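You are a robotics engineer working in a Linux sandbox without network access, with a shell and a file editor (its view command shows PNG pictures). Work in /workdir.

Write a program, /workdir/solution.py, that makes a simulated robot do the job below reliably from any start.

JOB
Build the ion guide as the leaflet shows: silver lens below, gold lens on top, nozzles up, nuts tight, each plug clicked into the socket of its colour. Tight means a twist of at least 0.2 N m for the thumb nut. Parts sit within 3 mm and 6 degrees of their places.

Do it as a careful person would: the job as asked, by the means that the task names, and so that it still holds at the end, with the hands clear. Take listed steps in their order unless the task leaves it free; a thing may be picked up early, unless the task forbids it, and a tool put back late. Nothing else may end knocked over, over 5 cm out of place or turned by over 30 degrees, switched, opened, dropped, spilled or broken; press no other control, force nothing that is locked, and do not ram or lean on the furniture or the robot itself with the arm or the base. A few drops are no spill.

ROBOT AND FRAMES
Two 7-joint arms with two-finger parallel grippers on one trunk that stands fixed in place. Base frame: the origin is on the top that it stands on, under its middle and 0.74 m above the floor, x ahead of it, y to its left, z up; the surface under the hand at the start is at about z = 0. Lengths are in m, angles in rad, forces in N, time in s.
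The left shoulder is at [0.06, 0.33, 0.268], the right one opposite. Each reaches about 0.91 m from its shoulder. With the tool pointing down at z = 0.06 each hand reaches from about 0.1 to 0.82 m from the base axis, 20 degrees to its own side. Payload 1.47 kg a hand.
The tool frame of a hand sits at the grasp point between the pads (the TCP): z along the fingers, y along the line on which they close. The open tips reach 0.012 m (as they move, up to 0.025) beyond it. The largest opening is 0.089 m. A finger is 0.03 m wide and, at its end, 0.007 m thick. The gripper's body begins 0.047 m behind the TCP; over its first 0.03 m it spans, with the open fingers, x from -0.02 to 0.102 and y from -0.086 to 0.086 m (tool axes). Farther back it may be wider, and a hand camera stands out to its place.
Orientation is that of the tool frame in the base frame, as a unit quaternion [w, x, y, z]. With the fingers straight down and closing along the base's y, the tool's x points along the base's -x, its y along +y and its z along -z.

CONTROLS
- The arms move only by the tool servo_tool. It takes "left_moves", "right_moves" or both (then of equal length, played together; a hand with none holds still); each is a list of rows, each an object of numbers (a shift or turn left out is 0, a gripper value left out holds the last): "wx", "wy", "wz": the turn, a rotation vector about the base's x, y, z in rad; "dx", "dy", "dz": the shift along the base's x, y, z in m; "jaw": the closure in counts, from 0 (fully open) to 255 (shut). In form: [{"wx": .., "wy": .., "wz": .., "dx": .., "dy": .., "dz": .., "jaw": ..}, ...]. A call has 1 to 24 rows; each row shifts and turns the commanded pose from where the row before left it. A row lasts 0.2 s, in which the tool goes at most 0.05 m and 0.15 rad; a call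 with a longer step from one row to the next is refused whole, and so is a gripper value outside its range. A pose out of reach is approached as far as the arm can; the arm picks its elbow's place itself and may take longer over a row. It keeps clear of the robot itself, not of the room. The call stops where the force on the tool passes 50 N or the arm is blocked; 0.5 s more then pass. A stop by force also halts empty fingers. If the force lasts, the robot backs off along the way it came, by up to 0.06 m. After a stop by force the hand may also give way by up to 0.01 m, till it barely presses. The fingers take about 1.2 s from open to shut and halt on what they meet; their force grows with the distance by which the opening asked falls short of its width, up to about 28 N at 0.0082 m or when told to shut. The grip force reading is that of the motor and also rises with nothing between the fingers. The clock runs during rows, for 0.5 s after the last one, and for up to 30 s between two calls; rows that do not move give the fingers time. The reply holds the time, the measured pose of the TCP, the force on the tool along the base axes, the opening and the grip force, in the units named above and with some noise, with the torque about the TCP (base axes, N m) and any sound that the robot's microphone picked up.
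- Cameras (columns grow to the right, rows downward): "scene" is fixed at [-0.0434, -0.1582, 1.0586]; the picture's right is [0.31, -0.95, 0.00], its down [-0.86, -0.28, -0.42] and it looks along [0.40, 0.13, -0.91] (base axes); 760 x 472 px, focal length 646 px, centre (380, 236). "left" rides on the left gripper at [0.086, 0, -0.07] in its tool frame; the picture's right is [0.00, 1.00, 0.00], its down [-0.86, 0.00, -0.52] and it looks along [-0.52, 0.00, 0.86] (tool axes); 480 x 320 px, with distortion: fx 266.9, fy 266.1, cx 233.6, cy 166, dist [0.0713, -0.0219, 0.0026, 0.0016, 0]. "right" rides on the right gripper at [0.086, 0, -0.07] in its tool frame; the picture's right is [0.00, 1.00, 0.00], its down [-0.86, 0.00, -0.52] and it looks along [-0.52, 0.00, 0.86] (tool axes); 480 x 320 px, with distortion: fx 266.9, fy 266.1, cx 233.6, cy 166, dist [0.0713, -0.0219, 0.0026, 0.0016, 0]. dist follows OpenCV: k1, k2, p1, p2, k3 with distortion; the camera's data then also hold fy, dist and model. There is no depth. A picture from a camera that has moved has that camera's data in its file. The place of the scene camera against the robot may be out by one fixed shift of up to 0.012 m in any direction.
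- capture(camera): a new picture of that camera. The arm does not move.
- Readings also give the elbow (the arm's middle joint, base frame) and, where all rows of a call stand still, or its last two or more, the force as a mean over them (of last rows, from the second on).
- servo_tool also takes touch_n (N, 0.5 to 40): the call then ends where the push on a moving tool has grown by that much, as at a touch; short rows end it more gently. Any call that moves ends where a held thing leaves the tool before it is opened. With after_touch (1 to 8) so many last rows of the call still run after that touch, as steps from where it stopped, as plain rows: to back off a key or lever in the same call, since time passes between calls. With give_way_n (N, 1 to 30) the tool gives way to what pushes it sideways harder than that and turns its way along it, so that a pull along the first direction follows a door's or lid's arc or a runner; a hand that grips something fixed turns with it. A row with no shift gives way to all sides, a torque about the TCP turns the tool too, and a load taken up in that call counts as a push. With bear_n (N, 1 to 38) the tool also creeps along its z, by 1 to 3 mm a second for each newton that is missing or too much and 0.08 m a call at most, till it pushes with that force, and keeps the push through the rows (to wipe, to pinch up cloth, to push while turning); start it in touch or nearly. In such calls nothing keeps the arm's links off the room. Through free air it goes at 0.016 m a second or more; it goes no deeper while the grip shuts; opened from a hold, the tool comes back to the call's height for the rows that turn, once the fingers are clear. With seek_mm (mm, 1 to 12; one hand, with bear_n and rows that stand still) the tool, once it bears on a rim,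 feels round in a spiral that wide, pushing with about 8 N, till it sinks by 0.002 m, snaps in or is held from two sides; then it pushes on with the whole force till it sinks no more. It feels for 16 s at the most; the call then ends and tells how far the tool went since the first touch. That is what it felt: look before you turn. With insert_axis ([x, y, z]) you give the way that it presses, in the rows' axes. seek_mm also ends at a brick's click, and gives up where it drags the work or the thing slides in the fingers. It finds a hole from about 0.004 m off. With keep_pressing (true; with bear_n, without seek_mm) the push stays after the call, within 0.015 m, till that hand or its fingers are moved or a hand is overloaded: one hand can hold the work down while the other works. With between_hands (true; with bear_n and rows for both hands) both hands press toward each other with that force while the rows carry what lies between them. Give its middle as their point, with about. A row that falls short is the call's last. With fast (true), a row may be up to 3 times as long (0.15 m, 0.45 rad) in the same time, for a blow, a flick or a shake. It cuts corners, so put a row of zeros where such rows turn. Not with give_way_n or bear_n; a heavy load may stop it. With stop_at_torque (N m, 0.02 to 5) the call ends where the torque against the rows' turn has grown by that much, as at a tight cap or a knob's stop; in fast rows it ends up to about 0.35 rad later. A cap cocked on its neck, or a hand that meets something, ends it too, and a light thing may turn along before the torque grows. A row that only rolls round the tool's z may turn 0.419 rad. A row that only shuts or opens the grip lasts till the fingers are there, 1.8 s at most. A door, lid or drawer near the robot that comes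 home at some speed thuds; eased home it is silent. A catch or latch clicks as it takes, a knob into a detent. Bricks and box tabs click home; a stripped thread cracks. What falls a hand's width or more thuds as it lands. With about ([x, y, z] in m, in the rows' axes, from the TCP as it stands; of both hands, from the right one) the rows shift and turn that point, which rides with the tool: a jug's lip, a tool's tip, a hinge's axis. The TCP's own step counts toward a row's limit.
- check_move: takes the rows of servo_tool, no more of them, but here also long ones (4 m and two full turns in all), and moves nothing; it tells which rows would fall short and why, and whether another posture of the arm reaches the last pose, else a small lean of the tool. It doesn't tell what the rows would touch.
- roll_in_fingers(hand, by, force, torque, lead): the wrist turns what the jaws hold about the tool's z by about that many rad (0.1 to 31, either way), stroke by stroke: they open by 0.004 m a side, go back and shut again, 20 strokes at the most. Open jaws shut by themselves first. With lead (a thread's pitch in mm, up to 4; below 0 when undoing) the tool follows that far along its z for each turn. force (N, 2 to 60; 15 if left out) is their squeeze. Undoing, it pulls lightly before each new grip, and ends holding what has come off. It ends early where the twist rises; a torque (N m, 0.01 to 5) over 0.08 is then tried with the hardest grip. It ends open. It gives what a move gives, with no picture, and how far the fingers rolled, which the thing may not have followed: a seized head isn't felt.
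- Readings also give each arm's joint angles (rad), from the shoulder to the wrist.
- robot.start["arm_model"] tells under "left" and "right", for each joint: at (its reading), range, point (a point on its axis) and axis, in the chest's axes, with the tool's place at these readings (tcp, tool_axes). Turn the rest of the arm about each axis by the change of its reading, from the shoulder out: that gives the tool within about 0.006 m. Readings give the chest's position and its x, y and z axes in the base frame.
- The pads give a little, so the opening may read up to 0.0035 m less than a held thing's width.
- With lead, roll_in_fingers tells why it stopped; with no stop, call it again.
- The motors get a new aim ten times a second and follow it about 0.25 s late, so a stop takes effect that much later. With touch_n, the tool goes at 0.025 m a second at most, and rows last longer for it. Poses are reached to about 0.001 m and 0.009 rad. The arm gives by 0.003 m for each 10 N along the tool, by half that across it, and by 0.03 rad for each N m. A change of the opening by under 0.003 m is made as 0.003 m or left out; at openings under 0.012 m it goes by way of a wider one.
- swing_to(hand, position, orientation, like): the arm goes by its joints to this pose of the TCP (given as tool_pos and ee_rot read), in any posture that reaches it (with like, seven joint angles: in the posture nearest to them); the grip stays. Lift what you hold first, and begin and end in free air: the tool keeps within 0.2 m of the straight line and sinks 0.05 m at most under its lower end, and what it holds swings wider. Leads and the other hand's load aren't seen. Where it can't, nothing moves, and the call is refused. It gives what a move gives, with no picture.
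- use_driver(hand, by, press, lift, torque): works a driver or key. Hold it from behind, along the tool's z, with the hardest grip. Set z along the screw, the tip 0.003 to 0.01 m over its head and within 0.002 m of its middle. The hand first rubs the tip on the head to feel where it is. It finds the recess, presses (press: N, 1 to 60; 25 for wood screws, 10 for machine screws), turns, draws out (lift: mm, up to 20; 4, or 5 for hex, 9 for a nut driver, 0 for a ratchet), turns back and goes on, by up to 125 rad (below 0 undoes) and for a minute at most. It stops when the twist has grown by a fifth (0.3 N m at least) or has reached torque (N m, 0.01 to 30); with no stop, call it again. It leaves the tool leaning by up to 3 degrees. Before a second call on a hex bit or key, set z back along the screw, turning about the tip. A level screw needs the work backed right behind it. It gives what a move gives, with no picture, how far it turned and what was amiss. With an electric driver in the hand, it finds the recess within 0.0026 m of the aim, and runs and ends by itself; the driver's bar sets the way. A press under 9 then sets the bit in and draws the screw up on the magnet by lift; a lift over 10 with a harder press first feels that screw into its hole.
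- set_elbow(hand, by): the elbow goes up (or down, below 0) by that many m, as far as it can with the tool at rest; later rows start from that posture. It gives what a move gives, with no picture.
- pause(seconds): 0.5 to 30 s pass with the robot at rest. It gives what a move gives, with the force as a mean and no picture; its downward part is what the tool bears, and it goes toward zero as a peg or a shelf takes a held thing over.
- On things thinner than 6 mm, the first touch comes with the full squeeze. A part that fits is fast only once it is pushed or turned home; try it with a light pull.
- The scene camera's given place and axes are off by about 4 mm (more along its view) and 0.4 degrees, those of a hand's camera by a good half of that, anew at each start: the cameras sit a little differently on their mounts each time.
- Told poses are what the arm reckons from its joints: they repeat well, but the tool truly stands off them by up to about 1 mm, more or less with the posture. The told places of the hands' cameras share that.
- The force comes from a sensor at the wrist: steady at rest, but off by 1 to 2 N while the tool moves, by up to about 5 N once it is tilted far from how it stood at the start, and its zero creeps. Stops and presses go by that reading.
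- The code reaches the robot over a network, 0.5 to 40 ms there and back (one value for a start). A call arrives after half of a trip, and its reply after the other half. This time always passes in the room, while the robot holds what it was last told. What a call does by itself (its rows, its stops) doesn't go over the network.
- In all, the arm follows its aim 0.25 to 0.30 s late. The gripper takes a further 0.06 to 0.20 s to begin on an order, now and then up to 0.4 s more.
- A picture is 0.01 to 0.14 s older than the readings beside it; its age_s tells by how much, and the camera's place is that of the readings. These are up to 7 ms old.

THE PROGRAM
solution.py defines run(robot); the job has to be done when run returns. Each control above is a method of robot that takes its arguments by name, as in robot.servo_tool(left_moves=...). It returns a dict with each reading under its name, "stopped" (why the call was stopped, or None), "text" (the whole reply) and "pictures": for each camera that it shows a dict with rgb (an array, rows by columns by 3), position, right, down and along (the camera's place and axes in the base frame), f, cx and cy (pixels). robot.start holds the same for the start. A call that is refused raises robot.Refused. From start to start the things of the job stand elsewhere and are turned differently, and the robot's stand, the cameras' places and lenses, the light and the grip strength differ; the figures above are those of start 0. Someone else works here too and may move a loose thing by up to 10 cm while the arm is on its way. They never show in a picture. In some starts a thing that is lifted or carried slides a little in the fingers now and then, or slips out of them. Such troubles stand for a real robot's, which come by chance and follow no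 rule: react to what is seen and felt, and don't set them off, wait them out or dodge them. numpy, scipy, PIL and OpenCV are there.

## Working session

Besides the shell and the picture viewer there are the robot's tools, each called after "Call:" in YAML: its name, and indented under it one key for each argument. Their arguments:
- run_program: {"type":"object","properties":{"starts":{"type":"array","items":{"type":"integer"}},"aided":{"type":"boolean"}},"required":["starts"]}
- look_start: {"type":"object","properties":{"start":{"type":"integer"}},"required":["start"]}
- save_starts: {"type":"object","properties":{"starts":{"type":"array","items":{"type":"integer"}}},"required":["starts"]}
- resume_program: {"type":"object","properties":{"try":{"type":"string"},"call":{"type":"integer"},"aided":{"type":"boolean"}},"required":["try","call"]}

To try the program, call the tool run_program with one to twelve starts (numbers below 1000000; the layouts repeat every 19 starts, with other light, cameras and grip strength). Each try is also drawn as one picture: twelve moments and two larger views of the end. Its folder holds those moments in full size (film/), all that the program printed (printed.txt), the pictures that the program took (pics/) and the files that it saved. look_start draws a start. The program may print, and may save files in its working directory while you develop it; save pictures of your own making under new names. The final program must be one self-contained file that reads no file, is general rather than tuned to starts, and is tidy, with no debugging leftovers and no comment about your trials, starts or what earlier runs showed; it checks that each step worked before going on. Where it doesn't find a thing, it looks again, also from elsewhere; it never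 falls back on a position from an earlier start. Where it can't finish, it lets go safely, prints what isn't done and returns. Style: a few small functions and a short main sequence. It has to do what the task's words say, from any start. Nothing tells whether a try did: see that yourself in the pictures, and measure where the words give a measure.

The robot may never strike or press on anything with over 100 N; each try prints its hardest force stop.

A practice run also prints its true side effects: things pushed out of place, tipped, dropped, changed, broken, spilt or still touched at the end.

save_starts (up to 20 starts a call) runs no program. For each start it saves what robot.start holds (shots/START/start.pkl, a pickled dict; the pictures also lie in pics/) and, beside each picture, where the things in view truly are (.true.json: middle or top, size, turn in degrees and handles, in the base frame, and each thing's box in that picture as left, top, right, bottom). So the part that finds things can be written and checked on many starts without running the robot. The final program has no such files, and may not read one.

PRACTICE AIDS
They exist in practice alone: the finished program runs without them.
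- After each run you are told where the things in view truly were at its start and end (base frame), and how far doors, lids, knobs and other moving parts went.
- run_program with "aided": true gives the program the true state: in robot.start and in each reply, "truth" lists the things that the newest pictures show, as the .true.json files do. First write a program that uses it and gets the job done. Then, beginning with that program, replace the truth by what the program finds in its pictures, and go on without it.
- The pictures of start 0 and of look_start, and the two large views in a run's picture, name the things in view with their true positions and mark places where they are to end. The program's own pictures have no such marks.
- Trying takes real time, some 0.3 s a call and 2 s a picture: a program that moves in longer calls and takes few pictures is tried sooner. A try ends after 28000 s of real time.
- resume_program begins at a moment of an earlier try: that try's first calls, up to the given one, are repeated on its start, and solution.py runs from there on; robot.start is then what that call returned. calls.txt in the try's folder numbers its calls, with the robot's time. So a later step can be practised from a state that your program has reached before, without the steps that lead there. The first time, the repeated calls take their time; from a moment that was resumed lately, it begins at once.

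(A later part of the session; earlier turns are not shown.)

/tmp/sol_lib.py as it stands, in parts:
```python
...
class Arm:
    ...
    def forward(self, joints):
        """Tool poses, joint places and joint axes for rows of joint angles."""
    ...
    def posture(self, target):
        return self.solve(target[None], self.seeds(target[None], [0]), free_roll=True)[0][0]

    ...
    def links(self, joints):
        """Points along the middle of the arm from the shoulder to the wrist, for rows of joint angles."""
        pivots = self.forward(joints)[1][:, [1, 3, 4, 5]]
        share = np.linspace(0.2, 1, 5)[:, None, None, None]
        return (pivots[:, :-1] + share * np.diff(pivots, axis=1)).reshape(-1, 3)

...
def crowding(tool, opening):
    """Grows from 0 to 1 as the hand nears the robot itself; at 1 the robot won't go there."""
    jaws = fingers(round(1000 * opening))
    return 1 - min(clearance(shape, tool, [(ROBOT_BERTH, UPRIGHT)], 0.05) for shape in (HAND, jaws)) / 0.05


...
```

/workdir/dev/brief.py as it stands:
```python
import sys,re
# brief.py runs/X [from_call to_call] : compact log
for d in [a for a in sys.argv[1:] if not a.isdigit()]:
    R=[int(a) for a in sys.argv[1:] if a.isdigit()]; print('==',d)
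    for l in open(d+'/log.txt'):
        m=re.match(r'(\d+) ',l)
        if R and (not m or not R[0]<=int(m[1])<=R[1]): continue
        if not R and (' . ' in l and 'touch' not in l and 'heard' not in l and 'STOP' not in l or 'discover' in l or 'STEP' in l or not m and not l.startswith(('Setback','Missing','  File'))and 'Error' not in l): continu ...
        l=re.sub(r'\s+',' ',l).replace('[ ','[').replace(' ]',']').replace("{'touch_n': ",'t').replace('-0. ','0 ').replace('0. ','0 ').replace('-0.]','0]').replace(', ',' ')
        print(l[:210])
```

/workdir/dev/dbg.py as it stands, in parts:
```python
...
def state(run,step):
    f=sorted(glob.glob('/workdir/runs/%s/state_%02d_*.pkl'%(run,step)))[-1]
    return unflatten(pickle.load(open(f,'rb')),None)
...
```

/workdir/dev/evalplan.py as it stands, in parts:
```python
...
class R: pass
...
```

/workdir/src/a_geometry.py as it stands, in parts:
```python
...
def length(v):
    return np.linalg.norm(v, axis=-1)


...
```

```bash
cd /workdir && python dev/brief.py runs/031_start136 150 201 | cut -c1-330; cat dev/dbg.py; cat dev/hooks.py; cat dev/x_drop.py
```

```text
== runs/031_start136
152 195 . swing r -> [488.3 -292.4 330.1] F [-0.2 -0.4 0.3] Tz 0.0 w 0.0884 
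155 198 . swing r -> [430 -40 330.1] F [-0.3 -0.1 0.1] Tz -0.02 w 0.0884 
158 201 . swing r -> [289.6 -168.6 330.5] F [-0.1 0.1 0.1] Tz 0.0 w 0.0884 
161 204 . swing r -> [142.7 -125.4 329.5] F [0.0 0.3 -0.1] Tz 0.01 w 0.0884 
164 207 . swing r -> [215.2 -108.5 329.5] F [-0.2 -0.3 0.2] Tz 0.0 w 0.0884 
167 210 . swing r -> [313.6 -422.3 330.2] F [-0.3 0.0 0.2] Tz 0.0 w 0.0884 
169 211 LOCATE red plug 13.1s [0.199 -0.045 0.007] axis [0.5 -0.86 0] err [0.1 0.2 0.] tilt 90 yaw -150.0 
169 211 PICK red plug right c2.9 w28 tilt 0.97 at [0.208 -0.06 0.028] J[0 -0.7 0.3 2.6 1.1 1.7 -2.1] 
170 234 . swing r -> [208.4 -59.3 301.8] F [-1.1 0.6 0.6] Tz -0.04 w 0.0884 
171 235 . servo r [0 0 0] 175 -> [208.4 -59.4 301.7] F [-1.1 0.5 0.4] Tz -0.06 w 0.0284 
173 237 . servo r [0 0 -224.3] -> [207.7 -59.3 77.4] F [-1.1 0.5 0.6] Tz -0.06 w 0.0284 
175 238 measure red plug q 0.80 moved [0 -0.1 0] [0 0 -0.002] err [0.1 0.1 0.] tilt 90 yaw -150.0 
176 239 . servo r [0 -0.1 -25.] -> [208.6 -59.5 52.5] F [-1.1 0.6 0.6] Tz -0.05 w 0.0284 
177 241 . servo r [0 0 -25.] t7} -> [207.8 -59.5 27.4] F [-1.2 0.5 0.6] Tz -0.06 w 0.0284 
178 242 . servo r [0 0 0] 255 -> [207.8 -59.5 27.4] F [-1.5 0.8 0.5] Tz -0.07 w 0.0136 
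179 244 . servo r [0 0 274.3] -> [208.1 -59.6 302.2] F [-0.8 0.4 0.6] Tz -0.02 w 0.0136 
179 244 MOUNT red plug right c1.3 w22 tilt -0.60 at [0.238 0.062 0.053] J[1.5 -0.1 0 2. -0.6 1.5 -1.1] 
180 244 REFUSED swing_to it found no way there; nothing moved 
181 247 . swing r -> [271.8 -541.9 330.2] F [0.1 0.2 0.0] Tz 0.0 w 0.0136 
182 250 . swing r -> [238.5 63.1 301.8] F [-0.2 -0.6 -0.1] Tz 0.02 w 0.0136 
184 252 . servo r [-18.2 -35.6 -69.8] -> [220.2 27.1 232.2] F [-0.5 -0.8 0.2] Tz 0.03 w 0.0136 
187 254 . servo r [36.3 71.3 0] -> [255.7 97.9 232.9] F [-0.5 -0.5 0.1] Tz 0.02 w 0.0136 
189 255 held red plug q 0.61 moved [-0.2 0 -0.1] [0 -0.005 0] err [0.3 -0.3 0.5] tilt 0 yaw 165.0 
189 255 measure flange q 0.72 moved [-0.4 0.1 0] [0 -0.001 -0.006] err [-0.6 0.6 0] tilt 0 yaw -87.0 
190 257 . servo r [-18.2 -35.6 0.] -> [237.5 62.6 232.5] F [-0.6 -0.6 -0.1] Tz 0.02 w 0.0136 
191 259 . servo r [0 0.3 -162.8] -> [238.4 63.1 69.3] F [-0.4 -0.5 -0.1] Tz 0.01 w 0.0136 
193 260 held red plug q 0.64 moved [0.1 0 0.1] [0 -0.001 0.] err [-0.3 -0.1 0.7] tilt 0 yaw 165.0 
194 261 . servo r [0.1 0 -3.8] -> [238.8 63.4 65.9] F [-0.3 -0.5 0.0] Tz 0.01 w 0.0136 
195 263 . servo r [0 0 -10.] t6} -> [238.3 63.4 59.6] F [-0.5 -0.8 0.3] Tz 0.02 w 0.0136 STOP touch {'stopped in row 6 (right hand)': "the force on the tool changed by as much as was asked; the commanded pose n
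196 263 . servo r [0 0 5.] -> [238.4 63.2 64.8] F [-0.3 -0.4 0.1] Tz 0.0 w 0.0136 
197 264 . servo r [0.9 -0.5 0.9] -> [239.6 62.6 65.9] F [-0.5 -0.4 0.0] Tz 0.01 w 0.0136 
198 266 . servo r [0 0 -10.] t6} -> [239. 62.6 59.6] F [-1.2 -0.6 0.2] Tz -0.01 w 0.0136 STOP touch {'stopped in row 6 (right hand)': "the force on the tool changed by as much as was asked; the commanded pose n
199 270 . servo r [0 0 0] {'bear_n': 28 'seek_mm': 3 'insert_axis': [0 0 -1]} -> [237. 63.8 48.9] F [-0.3 -0.1 1.0] Tz 0.02 w 0.0136 STOP it sank and bears again or is held from two sides {'the right tool went 
200 271 . servo r [0 0 0] 193 -> [237. 63.8 48.8] F [-0.6 -0.4 0.2] Tz 0.01 w 0.0215 
201 272 . servo r [0 0 253.1] -> [237.2 63.7 122.5] F [-0.4 -0.7 0.2] Tz 0.03 w 0.0215 {'right hand out of reach approached as far as the arm can': 'row 2 (row 2: the arm would meet the other arm; short by 0.01
201 272 STEP 1 install blue plug 
201 272 PICK blue plug left c3.0 w28 tilt 0.80 at [0.205 -0.26 0.029] J[1.1 0.5 -0.2 1.3 0.9 1.5 -1.9] 
__name__='x'
exec(open('/workdir/dev/evalplan.py').read())
_h=open('/workdir/dev/hooks.py').read()
exec(_h[_h.index('def unflatten'):_h.index('def begin')])
def state(run,step):
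    f=sorted(glob.glob('/workdir/runs/%s/state_%02d_*.pkl'%(run,step)))[-1]
    return unflatten(pickle.load(open(f,'rb')),None)
def plot(b,extra=(),name='/tmp/map.png',S=900):
    im=np.full((int(.8*S),int(1.3*S),3),255,np.uint8)
    def px(p): return np.round(np.c_[(0.65-p[:,1])*S,(0.7-p[:,0])*S]).astype(int)
    for sh,po,c in [(ROBOT_BERTH,UPRIGHT,(200,200,200))]+[(s,p,(0,0,0)) for s,p in b.bodies()]+[(s,p,(255,0,0)) for s,p in extra]:
        for u in px(apply(po,sh.skin)): cv2.circle(im,tuple(u),0,c,-1)
    for t in b.things:
        if not t.lost and t.kind!='rod': cv2.putText(im,t.kind[:6],tuple(px(t.pose[None,:3,3])[0]+[8,0]),0,.4,(0,0,255))
    cv2.imwrite(name,im[...,::-1])
def desc(w): return w and '%s c%.1f w%.0f tilt %.2f seat-tilt %.2f fits %s at %s J%s' % (w.arm.side, w.cost, w.opening * 1000, tilt_of(w.tool), tilt_of(w.grip.pose), w.grip.fits_seat, np.round(w.tool[:3, 3], 3), np.round(w.joints, 1))
def bench_of(c, run, step):
    b=state(run,step); me=None
    for t,(k,p,o,is_me,m) in zip(b.things,c['things']):
        if p is not None: t.put(p)
        t.mounted=m
        if is_me: me=t
    return b,me
def step_at(run,n):
    return max(int(f.split('_')[-2]) for f in glob.glob('/workdir/runs/%s/state_*.pkl'%run) if int(f.split('_')[-1][:4])<=n)
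def locate_case(run,k):
    R=Run(run); c=[c for c in R.calls if c['name']=='locate'][k]
    b,me=bench_of(c,run,step_at(run,c['n'])); me.strayed=True; me.put(NOWHERE); me.bound_for=c['bound_for']
    return b,me,R.views(c)
def show_guesses(b,me,V,n=8):
    out=[]
    for s,g in guesses(b,me,V):
        p,q=best_fit(b,me,g,best_views(V,me,g)); out.append((np.sqrt(s*q),s,q,apply(p,me.shape.middle),p[:3,2]))
    for o in sorted(out,key=lambda o:-o[0])[:n]: print('%.2f s%.2f q%.2f'%o[:3],np.round(o[3],3),np.round(o[4],2))
# ---- dev hooks
import pickle, time, os, traceback, re
np.set_printoptions(precision=4, suppress=True, linewidth=200)
LOG = open('log.txt', 'w'); STATE = {'n': 0, 'clock': 0, 'truth': [], 'caps': 0}
TN = {'guide flange':'flange','entrance lens':'silver lens','exit lens':'gold lens','rod yoke':'yoke','lens spacer':'spacer','pole rod':'rod','thumb nut':'nut','red shorting plug':'red plug','blue shorting plug':'blue plug','plug stand':'stand','rod stand':'rack','ion guide leaflet':'leaflet','lens rest':'tray'}
def log(*a): print('%d %.0f' % (STATE['n'], STATE['clock']), *a, file=LOG, flush=True)
class Spy:
    def __init__(s, robot): s._r = robot; s.start = robot.start; s.Refused = robot.Refused
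    def __getattr__(s, name):
        f = getattr(s._r, name)
        def call(**k):
            STATE['n'] += 1
            try: r = f(**k)
            except s._r.Refused as e:
                log('   REFUSED', name, str(e)[:200]); raise
            STATE['clock'] = r.get('clock', STATE['clock'])
            if name == 'check_move':
                if 'fall short' in r['text']: log('   CHECK', r['text'][:200])
                return r
            if name == 'capture': STATE['truth'] = r.get('truth', []); STATE['caps'] += 1; return r
            h = k.get('hand') or ('left' if 'left_moves' in k else 'right' if 'right_moves' in k else None)
            if h:
                rows = k.get(h + '_moves', []); o = {a: b for a, b in k.items() if 'moves' not in a and a not in ('hand', 'position', 'orientation', 'like')}
                d = np.array([[x.get(c, 0) for c in ('dx', 'dy', 'dz')] for x in rows]).sum(0) * 1000 if rows else ''
                extra = {a: b for a, b in r.items() if not a.startswith(('left_', 'right_', 'chest')) and a not in ('text', 'pictures', 'clock', 'stopped', 'truth') and 'allow a turn' not in a and 'head pan' not in a}
                log('   .', name[:5], h[0], np.round(d, 1) if rows else '', rows[0].get('jaw', '') if rows else '', o or '', '->', np.round(np.array(r[h + '_tool_pos']) * 1000, 1), 'F', r[h + '_contact_force'], 'Tz', r[h + '_ft_torque'][2], 'w', r[h + '_opening'], re.sub(r'stopped in row \d+ \(\w+ hand\): ', 'STOP ', r['stopped'] or '').replace('the force on the tool changed by as much as was asked', 'touch').split(';')[0][:90], extra or '')
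            return r
        return call
def truth_of(kind, pose):
    c = apply(pose, SHAPES[kind].middle); T = [t for t in STATE['truth'] if TN.get(t['name']) == kind]
    if not T: return ''
    t = min(T, key=lambda t: length(c - t['centre']))
    return 'err %s tilt %s yaw %s' % (np.round((c - t['centre']) * 1000, 1), t['tilt'], t['yaw'])
def wrapf(name, before=None, after=None):
    f = globals()[name]
    def g(*a, **k):
        t0 = time.process_time(); m = before(*a, **k) if before else None
        r = f(*a, **k)
        if after: after(r, m, time.process_time() - t0, *a, **k)
        return r
    globals()[name] = g
def rv(a, b): return np.round(turn_between(a, b), 3)
wrapf('measure', None, lambda r, m, t, bench, thing, guess, *a, **k: STATE.get('quiet') or log('  measure', thing.kind, 'q %.2f' % r[1], 'moved', np.round((r[0] - guess)[:3, 3] * 1000, 1), rv(guess, r[0]), truth_of(thing.kind, r[0]), ))
def held_log(r, m, t, bench, arm, v):
    part = arm.load; m = arm.as_taken
    log('  held', part.kind, 'q %.2f' % r, 'moved', np.round((apply(part.offset, part.shape.middle) - apply(m, part.shape.middle)) * 1000, 1), rv(m, part.offset), truth_of(part.kind, part.pose))
wrapf('measure_held', None, held_log)
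def fit_log(r, m, t, bench, thing, guess, views):
    STATE['quiet'] = m
    if not m and np.allclose(guess, bench.last_way.pose): rec('measure', thing, guess, views, bench, args=()); STATE['fits'] = []
    if not m:
        STATE['fits'].append(r)
        if len(STATE['fits']) == len(NUDGES):
            p, q = max(STATE['fits'], key=lambda f: f[1]); g = bench.last_way.pose
            log('  measure', thing.kind, 'q %.2f' % q, 'moved', np.round((p - g)[:3, 3] * 1000, 1), rv(g, p), truth_of(thing.kind, p))
wrapf('best_fit', lambda *a: (STATE.get('quiet'), STATE.update(quiet=1))[0], fit_log)
def located(r, m, t, bench, thing, views):
    STATE.update(quiet=0)
    if thing.lost or thing.strayed or not np.allclose(m, thing.pose) and m[2, 3] > -1: log(' LOCATE', thing.kind, '%.1fs' % t, np.round(apply(thing.pose, thing.shape.middle), 3), 'axis', np.round(thing.pose[:3, 2], 2), truth_of(thing.kind, thing.pose))
wrapf('locate', lambda bench, thing, views: (STATE.update(quiet=1), thing.pose)[1], located)
def desc(w): return '%s c%.1f w%.0f tilt %.2f at %s J%s' % (w.arm.side, w.cost, w.opening * 1000, np.arctan2(w.tool[2, 0], -w.tool[2, 2]), np.round(w.tool[:3, 3], 3), np.round(w.joints, 1))
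wrapf('reach_round', lambda bench, part, way: log('PICK', part.kind, desc(way)))
wrapf('shove', lambda bench, part, way, push: log('SHOVE', part.kind, np.round(push[:2, 3], 3)))
for nm in ('set_down', 'mount'): wrapf(nm, lambda bench, way, *a, nm=nm: log(nm.upper(), way.arm.load.kind, desc(way)))
def flatten(bench):
    objs = [*bench.arms, *bench.things]; ix = lambda o: None if o is None else [o is x for x in objs].index(True)
    return dict(arms=[{k: v for k, v in vars(a).items() if k not in ('robot', 'load', 'grip', 'way')} for a in bench.arms],
                things=[(t.kind, t.offset, ix(t.carrier), t.mounted, t.strayed) for t in bench.things], n=STATE['n'])
def unflatten(d, robot):
    bench = Bench.__new__(Bench); bench.arms = []; bench.dead_ends = []; bench.last_way = None; bench.regrip = False
    for v in d['arms']:
        a = Arm.__new__(Arm); vars(a).update(v); a.robot = robot; a.load = a.grip = a.way = a.as_taken = None; bench.arms.append(a)
    bench.things = [Thing(k, o) for k, o, *_ in d['things']]; objs = [*bench.arms, *bench.things]
    for t, (k, o, c, m, l) in zip(bench.things, d['things']): t.carrier = None if c is None else objs[c]; t.mounted = m; t.strayed = l is True
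    bench.leaflet, bench.flange, bench.rack, bench.stand = (bench.all(k)[0] for k in FIXTURES); bench.plans = {}; bench.survey_turns = itertools.cycle((0.0, 0.7, -0.7))
    return bench
def begin(bench, task, *a):
    STATE['step'] = STATE.get('step', -2) + 1
    log('STEP', STATE['step'], task.__name__, a[0] if a and isinstance(a[0], str) else ''); pickle.dump(dict(flatten(bench), step=STATE['step']), open('state_%02d_%04d.pkl' % (max(STATE['step'], 0), STATE['n']), 'wb'))
wrapf('persist', begin)
wrapf('calibrate', lambda b, arm: arm.mount.copy(), lambda r, m, t, b, arm: log('CAL', arm.side, np.round((inverse(m) @ arm.mount)[:3, 3] * 1000, 1), rv(m, arm.mount), truth_of('flange', b.flange.pose)))
REC = {'views': {}, 'calls': []}
_look = Arm.look
def look(self):
    v = _look(self); v.n = STATE['caps']
    REC['views'][v.n] = dict(call=STATE['n'], side=self.side, tool=v.tool, mount=self.mount, opening=self.opening, tint=self.tint, truth=STATE['truth'])
    return v
Arm.look = look
def rec(name, thing, pose, views, bench=None, **k):
    REC['calls'].append(dict(name=name, n=STATE['n'], kind=thing.kind, pose=pose, offset=thing.offset.copy(), views=[v.n for v in views], bound_for=thing.bound_for, strayed=thing.strayed,
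        things=bench and [(t.kind, t.pose if t.carrier not in bench.arms else None, t.offset, t is thing, t.mounted) for t in bench.things], **k))
wrapf('measure', lambda bench, thing, guess, views, *a, **k: STATE.get('quiet') or rec('measure', thing, guess, views, bench, args=a))
wrapf('measure_held', lambda bench, arm, views: rec('held', arm.load, arm.load.pose, views, bench, as_taken=arm.as_taken))
wrapf('locate', lambda bench, thing, views: thing.strayed and thing.lost and rec('locate', thing, thing.pose, views, bench))
wrapf('recover', lambda b, e: log('RECOVER', repr(e)))
real_run = run
def run(robot):
    try: real_run(Spy(robot))
    except Exception as e:
        log(traceback.format_exc()); print('FAILED', repr(e)[:100])
    log('END'); pickle.dump(REC, open('rec.pkl', 'wb'))
# ---- dev: lets parts fall on purpose, to exercise the recovery
import zlib
DROP = {'mode': None}
def let_fall(arm, toward=None):
    part = arm.load; tilt = RNG.uniform(-.25, .25, 2) * (arm.aim[2, 3] > .2)
    arm.move(frame(twist([0, 0, 0, *tilt, 0])[:3, :3] @ arm.aim[:3, :3], arm.aim[:3, 3]))
    d = np.zeros(2) if toward is None else RNG.uniform(.005, .025) * toward
    log('DROP', part.kind, DROP['mode'], np.round(arm.aim[:3, 3], 3), np.round(d, 3)); DROP['mode'] = None
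    row = dict(dx=float(d[0]), dy=float(d[1]))
    arm.note(arm.robot.servo_tool(**{arm.side + '_moves': [dict(row, jaw=0), row, row]})); arm.aim = arm.pose
    arm.load = None; part.lose(); raise Missing(part)
_back_out = back_out
def back_out(arm):
    if arm.load and DROP['mode'] == 'lift' and is_upright(arm.way.route):
        arm.move(shift(z=RNG.uniform(.12, .25)) @ arm.aim); let_fall(arm)
    _back_out(arm)
_come_over = come_over
def come_over(bench, way):
    arm = way.arm
    if arm.load and DROP['mode'] in ('swing', 'lift'):
        d = (way.route[0] - arm.aim)[:3, 3]
        arm.move(shift(*d * RNG.uniform(.1, .8)) @ arm.aim); let_fall(arm, d[:2] / length(d[:2]))
    _come_over(bench, way)
    if arm.load and DROP['mode'] == 'over':
        arm.move(shift(*RNG.uniform(-.03, .03, 2), -.04) @ arm.aim); let_fall(arm)
def overturn(bench, kind):
    part = bench.all(kind)[0]
    if part.strayed: return True
    options = [g for g in grips(part) if abs(tilt_of(part.pose @ g.pose) - .97) < .02 and abs(g.pose[0, 3]) > .03]
    for take in takings(bench, part, options):
        for spot in free_spots(bench, part):
            if spot[2, 2] > 0 and (leave := reach(bench, take.arm, part, turned_over(LENS, propped(spot)), take.grip, RELEASE_OPENING)):
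                log('OVERTURN'); pick(bench, part, take); set_down(bench, leave)
    return True
def real_run(robot):
    global RNG
    RNG = np.random.default_rng(zlib.crc32(np.asarray(robot.start['pictures']['left']['rgb']).tobytes()))
    bench = Bench(robot)
    for arm in bench.arms: arm.move(shift(z=0.34 - arm.aim[2, 3]) @ arm.aim)
    try:
        persist(bench, get_to_know)
        for step in STEPS:
            DROP['mode'] = None
            if step[0] == 'silver lens' and RNG.random() < .4:
                persist(bench, overturn, step[0]); STATE['step'] -= 1
            elif RNG.random() < .38: DROP['mode'] = RNG.choice(['lift', 'swing', 'over'], p=[.45, .4, .15])
            try: persist(bench, install, *step)
            except Failure as failure:
                log('FAILURE', step[0], failure); print('FAILURE', step[0], failure)
                if step[0] not in ('rod', 'nut', *PLUGS): raise
                leave_off(bench); part = max(bench.all(step[0]), key=lambda p: p.lost + p.strayed)
                if part.lost: bench.things.remove(part)
                else: part.mounted = True
    except Failure as failure: print('gave up')
    leave_off(bench)
```

```bash
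cd /workdir && ls runs/031_start136 runs/031_start136/film; ls runs | tail -15
```

```text
runs/031_start136:
calls.txt
film
film.png
log.txt
pics
printed.txt
rec.pkl
solution.py
state_00_0002.pkl
state_00_0105.pkl
state_01_0201.pkl

runs/031_start136/film:
00_0s.png
01_24s.png
02_40s.png
03_67s.png
04_91s.png
05_110s.png
06_166s.png
07_195s.png
08_261s.png
09_330s.png
10_392s.png
11_535s.png
029_start131
029_start132
030_start132
031_start133
031_start134
031_start135
031_start136
031_start138
031_start141
031_start143
031_start145
031_start146
031_start148
031_start149
031_start151
```

```bash
cd /workdir && grep -n "swing l\|REFUSED" runs/031_start136/log.txt | tail -8 | cut -c1-250; grep "^201 " runs/031_start136/log.txt | cut -c1-600; grep "^20[2-3] " runs/031_start136/log.txt | cut -c1-600
```

```text
64:127 170    . swing l    -> [488.7 293.4 330.2] F [0.2, -0.3, 0.1] Tz 0.01 w 0.0887  
65:130 172    . swing l    -> [429.6  41.  329.7] F [-0.2, -0.2, -0.1] Tz -0.02 w 0.0887  
66:133 175    . swing l    -> [289.9 169.4 329.9] F [0.3, -0.1, 0.1] Tz -0.02 w 0.0887  
67:136 178    . swing l    -> [142.3 125.7 330.1] F [0.1, -0.3, 0.2] Tz -0.02 w 0.0887  
68:139 181    . swing l    -> [215.  108.4 330. ] F [0.2, 0.0, 0.2] Tz 0.0 w 0.0887  
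69:142 184    . swing l    -> [313.6 422.6 329.7] F [0.4, -0.4, -0.1] Tz -0.01 w 0.0887  
70:145 187    . swing l    -> [271.9 542.5 330.3] F [0.3, -0.3, 0.1] Tz -0.01 w 0.0887  
90:180 244    REFUSED swing_to it found no way there; nothing moved
201 272    . servo r [  0.    0.  253.1]   -> [237.2  63.7 122.5] F [-0.4, -0.7, 0.2] Tz 0.03 w 0.0215  {'right hand out of reach, approached as far as the arm can': 'row 2 (row 2: the arm would meet the other arm; short by 0.011 m and 0.0 rad)'}
201 272 STEP 1 install blue plug
201 272 PICK blue plug left c3.0 w28 tilt 0.80 at [ 0.205 -0.26   0.029] J[ 1.1  0.5 -0.2  1.3  0.9  1.5 -1.9]
202 276    . servo r [  0.    0.  157.5]  {'touch_n': 15} -> [236.9  64.1 123. ] F [-0.4, -0.8, 0.1] Tz 0.04 w 0.0215  {'right hand out of reach, approached as far as the arm can': 'row 1 (row 1: the arm would meet the other arm; short by 0.039 m and 0.0 rad)'}
202 276 RECOVER Blocked('the right hand did not get through')
202 276 PICK blue plug right c3.8 w28 tilt 0.80 at [ 0.205 -0.26   0.029] J[ 1.5 -1.1 -0.6  2.4 -0.4  1.9 -2.4]
203 280    . servo r [  0.   0. 157.]  {'touch_n': 15} -> [236.9  64.1 123. ] F [-0.5, -0.7, 0.0] Tz 0.03 w 0.0215  {'right hand out of reach, approached as far as the arm can': 'row 1 (row 1: the arm would meet the other arm; short by 0.039 m and 0.0 rad)'}
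203 280 RECOVER Blocked('the right hand did not get through')
203 280 PICK blue plug left c5.0 w28 tilt 0.97 at [ 0.204 -0.261  0.028] J[ 1.2  0.4 -0.   1.3  0.3  1.4 -1.6]
```

View /workdir/runs/031_start136/film/11_535s.png

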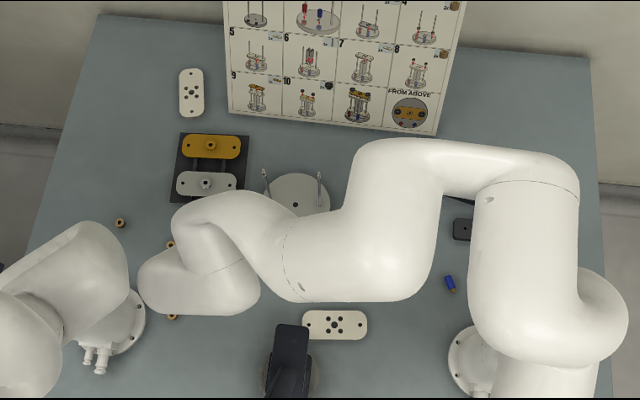

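```bash
cd /workdir && cat > /tmp/t1.py <<'E'
exec(open('/workdir/dev/dbg.py').read())
b=state('031_start136',1); L,R=b.arms
print(L.joints,R.joints, L.posture(L.parking))
p=R.links(R.joints[None]); d=length(p[:,None]-L.parked_links); print(d.min(), np.unravel_index(d.argmin(),d.shape)); print(np.round(p,3)); print(np.round(L.parked_links,3)); print(np.round(L.links(L.joints[None]),3))
print(R.forward(R.joints[None])[1], crowding(R.pose,0.02))
E
OMP_NUM_THREADS=1 python /tmp/t1.py
for r in 135 138 141 143 145 148 149 151; do echo == $r; grep -n "DROP rod\|LOCATE rod\|FAILURE\|PICK rod\|SHOVE\|SET_DOWN rod\|measure rod" runs/031_start$r/log.txt | awk '/DROP rod/{f=1} f{print} /FAILURE/{f=0}' | cut -d: -f2- | cut -c1-170 | head -24; done
```

```text
[-0.763 -0.613 -0.019  2.293 -0.007  1.459  0.009] [ 1.325  0.244  0.15   2.147 -0.763  1.223 -0.709] [-0.7855 -0.6116 -0.      2.2952  0.0001  1.4578  0.0001]
0.23153427832795695 (np.int64(2), np.int64(3))
[[ 0.064 -0.306  0.322]
 [ 0.086 -0.152  0.501]
 [ 0.104  0.08   0.343]
 [ 0.069 -0.282  0.377]
 [ 0.091 -0.094  0.461]
 [ 0.104  0.08   0.343]
 [ 0.073 -0.258  0.431]
 [ 0.095 -0.036  0.422]
 [ 0.104  0.08   0.343]
 [ 0.077 -0.234  0.486]
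 [ 0.099  0.022  0.383]
 [ 0.104  0.08   0.343]
 [ 0.082 -0.21   0.54 ]
 [ 0.104  0.08   0.343]
 [ 0.104  0.08   0.343]]
[[ 0.042  0.312  0.322]
 [ 0.021  0.291  0.546]
 [ 0.218  0.488  0.577]
 [ 0.025  0.295  0.376]
 [ 0.07   0.34   0.554]
 [ 0.218  0.488  0.577]
 [ 0.007  0.277  0.43 ]
 [ 0.119  0.39   0.561]
 [ 0.218  0.488  0.577]
 [-0.011  0.259  0.484]
 [ 0.169  0.439  0.569]
 [ 0.218  0.488  0.577]
 [-0.029  0.242  0.538]
 [ 0.218  0.488  0.577]
 [ 0.218  0.488  0.577]]
[[ 0.042  0.313  0.322]
 [ 0.018  0.293  0.546]
 [ 0.217  0.489  0.578]
 [ 0.023  0.296  0.376]
 [ 0.068  0.342  0.554]
 [ 0.217  0.489  0.578]
 [ 0.005  0.279  0.43 ]
 [ 0.117  0.391  0.562]
 [ 0.217  0.489  0.578]
 [-0.013  0.261  0.484]
 [ 0.167  0.44   0.57 ]
 [ 0.217  0.489  0.578]
 [-0.032  0.244  0.538]
 [ 0.217  0.489  0.578]
 [ 0.217  0.489  0.578]]
[[[ 0.0598 -0.3298  0.2681]
  [ 0.0598 -0.3298  0.2681]
  [ 0.077  -0.2611  0.5525]
  [ 0.0818 -0.2104  0.5399]
  [ 0.1038  0.0797  0.3432]
  [ 0.1038  0.0797  0.3432]
  [ 0.1485  0.1124  0.2331]]] 0.4246986938589872
== 135
584 887 DROP rod lift [ 0.395 -0.086  0.304] [0. 0.]
637 941  LOCATE rod 30.0s [0.395 0.302 0.004] axis [ 0.17 -0.99  0.04] err [105.5 229.5 -85.2] tilt 0 yaw -63.0
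687 1019  LOCATE rod 20.9s [0.4   0.271 0.005] axis [ 0.18 -0.98 -0.05] err [111.3 197.6 -84.4] tilt 0 yaw -63.0
687 1019 FAILURE rod no rod can be reached
700 1066 DROP rod lift [ 0.396 -0.039  0.304] [0. 0.]
751 1119  LOCATE rod 36.5s [ 0.317 -0.055  0.008] axis [ 0.66 -0.75  0.  ] err [-1.8 -0.8  0. ] tilt 90 yaw 43.0
751 1119 PICK rod right c3.6 w30 tilt 0.60 at [ 0.333 -0.073  0.03 ] J[ 0.8 -0.3 -0.4  2.   0.5  1.6 -1.8]
757 1158   measure rod q 0.50 moved [ 0.8 -0.1  0. ] [0.    0.    0.027] err [0.  0.1 0. ] tilt 90 yaw 43.0
761 1164 SET_DOWN rod right c3.5 w24 tilt -0.97 at [ 0.395 -0.198  0.081] J[-0.2 -0.3  0.   2.1  0.9  1.8  1.1]
774 1180 PICK rod right c2.8 w22 tilt -0.00 at [ 0.39  -0.177  0.128] J[ 0.4 -0.4 -0.   2.  -0.   1.5 -0. ]
780 1187   measure rod q 0.66 moved [ 0.6 -0.8 -0. ] [-0.001 -0.    -0.   ] err [ 0.4 -1.   0.4] tilt 180 yaw 119.0
804 1213   measure rod q 0.74 moved [-0.3  0.1  0.7] [ 0.001 -0.002 -0.   ] err [0.2 1.  1.5] tilt 180 yaw 179.0
1206 1788 FAILURE gold lens no gold lens can be reached
== 138
610 980 DROP rod swing [ 0.365 -0.212  0.384] [-0.001  0.01 ]
662 1036  LOCATE rod 30.2s [ 0.335 -0.223  0.011] axis [-0.98 -0.19 -0.03] err [ 1.4 -2.8  2.9] tilt 90 yaw 102.0
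662 1036 PICK rod left c4.9 w30 tilt 0.30 at [ 0.316 -0.227  0.031] J[ 1.2  0.5  0.   0.9 -0.3  1.7  1.4]
669 1087   measure rod q 0.63 moved [-1.7  3.9 -0. ] [ 0.    -0.     0.012] err [-0.2  0.4  2.8] tilt 90 yaw 102.0
673 1094 SET_DOWN rod left c0.9 w24 tilt 0.27 at [0.43  0.283 0.029] J[-0.1 -0.2  0.3  1.8 -0.1  1.7  2.3]
679 1108 PICK rod left c3.5 w30 tilt -0.60 at [0.432 0.28  0.03 ] J[ 0.4  0.  -0.   1.6 -0.4  2.  -0.7]
685 1120   measure rod q 0.00 moved [0. 0. 0.] [0. 0. 0.] err [ 56. -23.   0.] tilt 90 yaw -162.0
736 1174  LOCATE rod 32.2s [ 0.138 -0.097 -0.007] axis [-0.52 -0.86 -0.  ] err [-191.    36.2  -96.5] tilt 0 yaw 78.0
736 1174 FAILURE rod no rod can be reached
== 141
578 869 DROP rod swing [0.363 0.004 0.384] [-0.002  0.011]
629 921  LOCATE rod 12.3s [0.433 0.254 0.003] axis [-0.32 -0.95  0.03] err [ 12.5 311.   -5.4] tilt 90 yaw -110.0
679 996  LOCATE rod 14.5s [0.422 0.223 0.004] axis [-0.31 -0.95 -0.04] err [  1.7 280.2  -4. ] tilt 90 yaw -110.0
679 996 FAILURE rod no rod can be reached
752 1102 DROP rod lift [ 0.362 -0.081  0.284] [0. 0.]
804 1158  LOCATE rod 28.7s [0.453 0.018 0.008] axis [ 0.9  -0.43  0.  ] err [-0.6 -0.3  0. ] tilt 90 yaw 64.0
804 1158 SHOVE rod [-0.034 -0.072]
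804 1158 PICK rod left c4.4 w0 tilt -0.00 at [0.465 0.043 0.026] J[ 0.7  0.1 -0.1  1.5  0.   1.6 -1.4]
811 1199   measure rod q 0.61 moved [1.  1.4 0. ] [ 0.     0.    -0.016] err [0.  0.2 0.1] tilt 90 yaw 64.0
866 1260  LOCATE rod 35.6s [ 0.422 -0.052  0.008] axis [ 0.96 -0.28  0.01] err [-0.3 -1.9  0.2] tilt 90 yaw -106.0
866 1260 PICK rod right c5.0 w30 tilt 0.60 at [ 0.444 -0.059  0.03 ] J[ 0.6  0.4 -0.2  1.1  0.5  2.1 -2.4]
872 1298   measure rod q 0.53 moved [ 0.1 -0.1  0. ] [-0.    -0.     0.004] err [-0.2 -1.8  0.2] tilt 90 yaw -106.0
875 1302 PICK rod right c3.0 w30 tilt -0.00 at [ 0.442 -0.058  0.026] J[ 0.6 -0.   0.1  1.6  0.   1.5  0.9]
881 1314   measure rod q 0.64 moved [ 0.9  2.6 -0.1] [-0.    -0.    -0.004] err [0.6 0.5 0.1] tilt 90 yaw -106.0
884 1319 PICK rod right c3.0 w30 tilt -0.00 at [ 0.443 -0.055  0.026] J[ 0.8 -0.  -0.1  1.6 -0.   1.5 -2.2]
890 1332   measure rod q 0.63 moved [-0.1 -0.2 -0.1] [0.    0.    0.001] err [-0.5  0.4  0. ] tilt 90 yaw -106.0
893 1336 PICK rod left c3.4 w30 tilt -0.00 at [ 0.443 -0.055  0.026] J[ 0.8  0.3 -0.1  1.2  0.   1.6 -2.6]
900 1352   measure rod q 0.66 moved [ 0.4 -0.3 -0.1] [0.    0.    0.002] err [-0.1  0.2 -0. ] tilt 90 yaw -106.0
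903 1357 PICK rod left c3.5 w30 tilt -0.00 at [ 0.443 -0.056  0.026] J[ 0.8  0.3  0.   1.2 -0.   1.6  0.5]
909 1370   measure rod q 0.71 moved [ 0.4 -0.1 -0.1] [-0.    -0.    -0.001] err [ 0.3  0.1 -0.1] tilt 90 yaw -106.0
912 1375 PICK rod right c3.8 w30 tilt 0.60 at [ 0.441 -0.055  0.03 ] J[ 0.6 -0.3  0.2  2.  -0.5  1.1  1.3]
919 1389   measure rod q 0.55 moved [-1.8 -1.4  0. ] [0.    0.    0.002] err [-1.5 -1.2 -0.1] tilt 90 yaw -106.0
922 1394 PICK rod right c3.9 w30 tilt -0.68 at [ 0.437 -0.056  0.03 ] J[ 1.  -0.3 -0.1  2.1 -0.7  1.2 -1.7]
928 1406   measure rod q 0.67 moved [0.2 2.1 0.1] [ 0.     0.    -0.006] err [-1.4  0.5  0. ] tilt 90 yaw -106.0
== 143
326 498 DROP rod over [ 0.307 -0.101  0.344] [0. 0.]
379 554  LOCATE rod 14.8s [0.394 0.072 0.004] axis [ 0.07 -1.   -0.02] err [-78.3 153.9  -4.1] tilt 90 yaw 161.0
429 629  LOCATE rod 13.9s [ 0.473 -0.081  0.008] axis [-0.33 -0.94  0.  ] err [0.8 0.8 0. ] tilt 90 yaw 161.0
429 629 PICK rod right c4.1 w30 tilt 0.60 at [ 0.465 -0.104  0.03 ] J[ 0.5 -0.4 -0.2  2.1  0.5  1.  -1.1]
435 656   measure rod q 0.59 moved [ 0.4  5.  -0. ] [ 0.    -0.     0.007] err [ 1.5  5.7 -0. ] tilt 90 yaw 161.0
439 662 SET_DOWN rod right c2.3 w24 tilt -0.97 at [ 0.394 -0.41   0.08 ] J[-0.8 -0.3  0.   2.1  0.8  1.8  1.1]
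502 723 PICK rod right c1.6 w22 tilt 0.00 at [ 0.4   -0.39   0.128] J[-0.2 -0.4 -0.   2.  -0.   1.6 -0.1]
508 730   measure rod q 0.75 moved [ 0.4 -0.6 -0. ] [-0.  0. -0.] err [0.  0.4 0.4] tilt 180 yaw -46.0
532 754   measure rod q 0.91 moved [-0.2  0.5 -0.8] [0.005 0.001 0.   ] err [ 0.2  0.6 -0.9] tilt 180 yaw -2.0
532 754 PICK rod right c2.5 w22 tilt 0.00 at [ 0.401 -0.344  0.128] J[-0.  -0.4  0.   2.  -0.   1.6 -0. ]
538 762   measure rod q 0.85 moved [ 0.3 -0.4 -0.1] [-0.     0.    -0.001] err [ 0.5 -0.4  0.2] tilt 0 yaw -92.0
543 768 DROP rod lift [ 0.401 -0.344  0.281] [0. 0.]
595 822  LOCATE rod 20.4s [ 0.326 -0.087  0.019] axis [-0.13 -0.99  0.06] err [ 14.8  16.1 -70. ] tilt 180 yaw -2.0
645 899  LOCATE rod 19.2s [0.394 0.072 0.002] axis [ 0.07 -1.    0.  ] err [ 83.1 174.8 -86.8] tilt 180 yaw -2.0
645 899 FAILURE rod no rod can be reached
== 145
662 945 DROP rod over [ 0.324 -0.124  0.344] [0. 0.]
715 1002  LOCATE rod 38.3s [0.383 0.127 0.003] axis [ 0.07 -1.    0.04] err [ 68.  204.1 -85.7] tilt 0 yaw -55.0
765 1083  LOCATE rod 30.8s [ 0.393 -0.189  0.008] axis [-0.94 -0.35 -0.  ] err [ 0.3 -1.1 -0.1] tilt 90 yaw -70.0
765 1083 FAILURE rod no rod can be reached
== 148
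602 1012 DROP rod swing [ 0.42  -0.314  0.384] [-0.001  0.006]
654 1064  LOCATE rod 13.6s [ 0.134 -0.222  0.007] axis [-0.9  -0.43 -0.01] err [-228.7  106.4  -15.8] tilt 111 yaw -73.0
704 1138  LOCATE rod 12.3s [0.439 0.064 0.001] axis [-0.12 -0.99  0.  ] err [ 54.1 316.9 -56.1] tilt 0 yaw -68.0
704 1138 FAILURE rod no rod can be reached
718 1177 DROP rod swing [ 0.398 -0.255  0.384] [-0.003  0.012]
769 1229  LOCATE rod 21.7s [ 0.135 -0.221  0.008] axis [-0.91 -0.43  0.  ] err [-229.1  -19.2    0.4] tilt 90 yaw -111.0
819 1308  LOCATE rod 23.1s [0.45  0.087 0.025] axis [-0.12 -0.99  0.  ] err [ 85.6 289.4  17. ] tilt 90 yaw -111.0
819 1308 SHOVE rod [-0.009 -0.079]
819 1308 PICK rod left c4.1 w0 tilt -0.00 at [0.458 0.161 0.043] J[ 0.5 -0.1 -0.1  1.7 -0.   1.5 -1.3]
826 1347   measure rod q 0.30 moved [-1.2 -2.7 -0. ] [-0.     0.     0.009] err [ 84.9 286.7  17. ] tilt 90 yaw -111.0
877 1402  LOCATE rod 21.8s [0.443 0.096 0.004] axis [-0.13 -0.99  0.03] err [ 78.9 298.2  -4.4] tilt 90 yaw -111.0
877 1402 FAILURE rod no rod can be reached
891 1449 DROP rod swing [ 0.364 -0.154  0.384] [-0.003  0.011]
942 1499  LOCATE rod 33.0s [ 0.135 -0.221  0.01 ] axis [-0.91 -0.42 -0.  ] err [-228.   -16.5    2.1] tilt 90 yaw 70.0
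992 1579  LOCATE rod 26.2s [0.449 0.087 0.025] axis [-0.11 -0.99  0.  ] err [ 21.5 265.   17. ] tilt 90 yaw 93.0
992 1579 SHOVE rod [-0.009 -0.079]
992 1579 PICK rod left c4.1 w0 tilt -0.00 at [0.458 0.16  0.043] J[ 0.5 -0.1 -0.1  1.7 -0.   1.5 -1.3]
999 1620   measure rod q 0.27 moved [-1.5 -2.5 -0. ] [-0.     0.     0.018] err [ 20.9 262.4  17. ] tilt 90 yaw 93.0
1050 1676  LOCATE rod 20.2s [ 0.361 -0.091  0.03 ] axis [ 0.98 -0.18  0.  ] err [-67.1  87.1  22.1] tilt 90 yaw 93.0
1050 1676 FAILURE rod no rod can be reached
== 149
416 636 DROP rod swing [ 0.335 -0.256  0.384] [-0.013  0.019]
468 690  LOCATE rod 20.8s [ 0.279 -0.191  0.03 ] axis [-1.   -0.04  0.  ] err [ -4.4 -32.  -59. ] tilt 0 yaw -73.0
518 768  LOCATE rod 19.5s [ 0.281 -0.151  0.022] axis [-1.   -0.04  0.05] err [ -1.8   7.5 -66.8] tilt 0 yaw -73.0
518 768 FAILURE rod no rod can be reached
== 151
485 726 DROP rod over [ 0.395 -0.105  0.344] [0. 0.]
538 780  LOCATE rod 12.5s [ 0.443 -0.058  0.008] axis [-0.02 -1.   -0.  ] err [ 0.3 -0.1  0.1] tilt 90 yaw 179.0
588 852  LOCATE rod 13.4s [0.395 0.115 0.008] axis [-0.01 -1.    0.  ] err [-47.9 172.8  -0. ] tilt 90 yaw 179.0
588 852 FAILURE rod no rod can be reached
661 952 DROP rod lift [ 0.408 -0.299  0.304] [0. 0.]
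713 1006  LOCATE rod 37.7s [0.395 0.084 0.005] axis [-0.04 -0.99 -0.17] err [-48.  142.2  -2.7] tilt 90 yaw 179.0
763 1087  LOCATE rod 38.8s [ 0.443 -0.059  0.008] axis [-0.02 -1.   -0.  ] err [ 0.5 -1.1  0.1] tilt 90 yaw 179.0
763 1087 FAILURE rod no rod can be reached
```

```bash
cd /workdir && cat dev/evalloc.py; sed -n 1,60p dev/evalplan.py; grep -n "def draw" -A18 dev/*.py | head -60; grep -n "class Run" -A25 dev/*.py | head -50
```

```text
# evalloc.py RUN... : the first search for a lost part in each recovery, against the truth
exec(open('/workdir/dev/dbg.py').read())
for run in sys.argv[1:]:
    run=run.split('/')[-1]
    try: R=Run(run)
    except Exception as e: continue
    cs=[c for c in R.calls if c['name']=='locate']
    for k,c in enumerate(cs):
        b,me=bench_of(c,run,step_at(run,c['n'])); me.strayed=True; me.put(NOWHERE); me.bound_for=c['bound_for']; V=R.views(c)
        t0=time.time(); locate(b,me,V); mid=apply(me.pose,me.shape.middle)
        T=[t for v in V[-16:] for t in v.truth if NAMES.get(t['name'])==c['kind']]
        t=min(T,key=lambda t:length(mid-t['centre'])) if T else None
        print(run,c['n'],c['kind'],'%.0fs'%(time.time()-t0),np.round(mid,3),'tilt %.0f'%np.degrees(np.arccos(me.pose[2,2])),t and ('err',np.round((mid-t['centre'])*1000),t['tilt']),flush=True)
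exec(open('/workdir/dev/lib.py').read())
class R: pass
def blank_bench(i):
    r=R(); r.start=pickle.load(open(f'/workdir/shots/{i}/start.pkl','rb')); return Bench(r)
def truth_bench(i):
    b=blank_bench(i)
    for t in survey(i)[1]:
        k=NAMES[t['name']]; p=tpose(t)
        if k=='leaflet': p=shift(t['centre'][0]-.0965,t['centre'][1],0)@pitch(-LEAFLET_SLOPE)
        if k=='rod' or any(x.kind==k and length(x.pose[:3,3]-p[:3,3])<.01 for x in b.things): continue
        [x for x in b.all(k) if x.lost][0].put(p)
    return b
def tl(r): return np.arctan2(r.tool[2,0],-r.tool[2,2])
def plan_step(b,kind,seat):
    txt=kind[:3]+':'; b.plans={}
    for _ in range(4):
        P=[p for p in b.all(kind) if not p.lost]
        if not P: return txt+'NOT IN TRUTH'
        p=P[0]; w=taking_for_seat(b,p,seat)
        if w:
            l=way_to_seat(b,w.arm,p,w.grip,seat)
            p.put(seat,b.flange); p.mounted=True
            return txt+'%s%.1f c%.1f+%.1f g%.1f s%d'%(w.arm.side[0],tl(w),w.cost,l.cost,w.grip.cost,1000*(l.tool-l.pose@l.grip.pose)[2,3]+.5)
        w=taking_for_detour(b,p,seat)
        if not w: break
        l=cheapest(ways_aside(b,w.arm,p,w.grip,seat)) or cheapest(ways_aside(b,w.arm,p,w.grip,None))
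        txt+='via(%s%.1f c%.1f g%.1f to %s z%.1f)'%(w.arm.side[0],tl(w),w.cost,w.grip.cost,np.round(l.pose[:2,3],2),l.pose[2,2]); p.put(l.pose)
    txt+='FAIL at %s'%np.round(p.pose[:2,3],3); p.put(seat,b.flange); p.mounted=True
    return txt
if __name__=='__main__':
  for i in map(int,sys.argv[1:]):
    b=truth_bench(i); t0=time.time()
    out=[plan_step(b,kind,b.flange.pose@(shift(z=.034) if a=='yoke' else UPRIGHT)@s) for kind,a,s in STEPS]
    print(i,'%.0fs'%(time.time()-t0),' | '.join(out),flush=True)
dev/lib.py:8:def draw(view,bodies,scale=3,crop=None,col=(255,0,255),self_only=False):
dev/lib.py-9-    im=cv2.resize(view.rgb.astype(np.uint8),None,fx=scale,fy=scale,interpolation=cv2.INTER_CUBIC)
dev/lib.py-10-    allp=[]
dev/lib.py-11-    for sh,po in bodies:
dev/lib.py-12-        _,px,_=view.outline(sh,po); allp.append(px)
dev/lib.py-13-        for u in px: cv2.circle(im,tuple(np.round((u+.5)*scale-.5).astype(int)),1 if scale>2 else 0,col,-1)
dev/lib.py-14-    if crop:
dev/lib.py-15-        px=np.vstack(allp); c=((px.min(0)+px.max(0))/2*scale).astype(int) if len(px) else np.array([240,160])*scale
dev/lib.py-16-        im=cv2.getRectSubPix(im,crop,tuple(map(float,c)))
dev/lib.py-17-    return im
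dev/lib.py-18-def tpose(t,z=None):
dev/lib.py-19-    p=shift(t['centre'][0],t['centre'][1],t['foot_top_z'][0] if z is None else z)@spin(np.radians(t['yaw']))
dev/lib.py-20-    if 'plug' in t['name'] and 'stand' not in t['name']:
dev/lib.py-21-        p=shift(*t['centre'])@spin(np.radians(t['yaw']))@pitch(-np.pi/2)@shift(0,0,-0.0165)
dev/lib.py-22-    return p
dev/lib.py-23-NAMES={'guide flange':'flange','entrance lens':'silver lens','exit lens':'gold lens','rod yoke':'yoke','lens spacer':'spacer','pole rod':'rod','thumb nut':'nut','red shorting plug':'red plug','blue shorting plug':'blue plug','plug stand':'stand','rod stand':'rack','ion guide leaflet':'leaflet','lens rest':'tray'}
dev/lib.py-24-def survey(i):
dev/lib.py-25-    return pickle.load(open(glob.glob('/workdir/runs/01[12]_start%d/survey.pkl'%(19+i))[0],'rb'))
dev/lib.py-26-MOUNT = shift(0.0857, 0, -0.0705) @ pitch(-0.5432) @ spin(np.pi / 2)
dev/lib.py:41:class Run:
dev/lib.py-42-    def __init__(s,d):
dev/lib.py-43-        s.d=d if d.startswith('/') else '/workdir/runs/'+d; s.R=pickle.load(open(s.d+'/rec.pkl','rb')); s.F=[f for f in sorted(glob.glob(s.d+'/pics/*.png'),key=lambda f:int(f.split('/')[-1].split('_')[0])) if '/000_' not in f]
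dev/lib.py-44-        s.calls=s.R['calls']
dev/lib.py-45-    def view(s,n):
dev/lib.py-46-        r=s.R['views'][n]; v=View(load(s.F[n-1]),r['tool'],r['mount'],[(ROBOT_FEET,UPRIGHT),(fingers(round(1000*r['opening'])),r['tool'])]); v.truth=r['truth']; v.side=r['side']
dev/lib.py-47-        if r['tint'] is not None: v.balance(r['tint'])
dev/lib.py-48-        return v
dev/lib.py-49-    def views(s,c): return [s.view(n) for n in c['views']]
dev/lib.py-50-    def at(s,n,name=None): return [c for c in s.calls if c['n']==n and name in(None,c['name'])]
```

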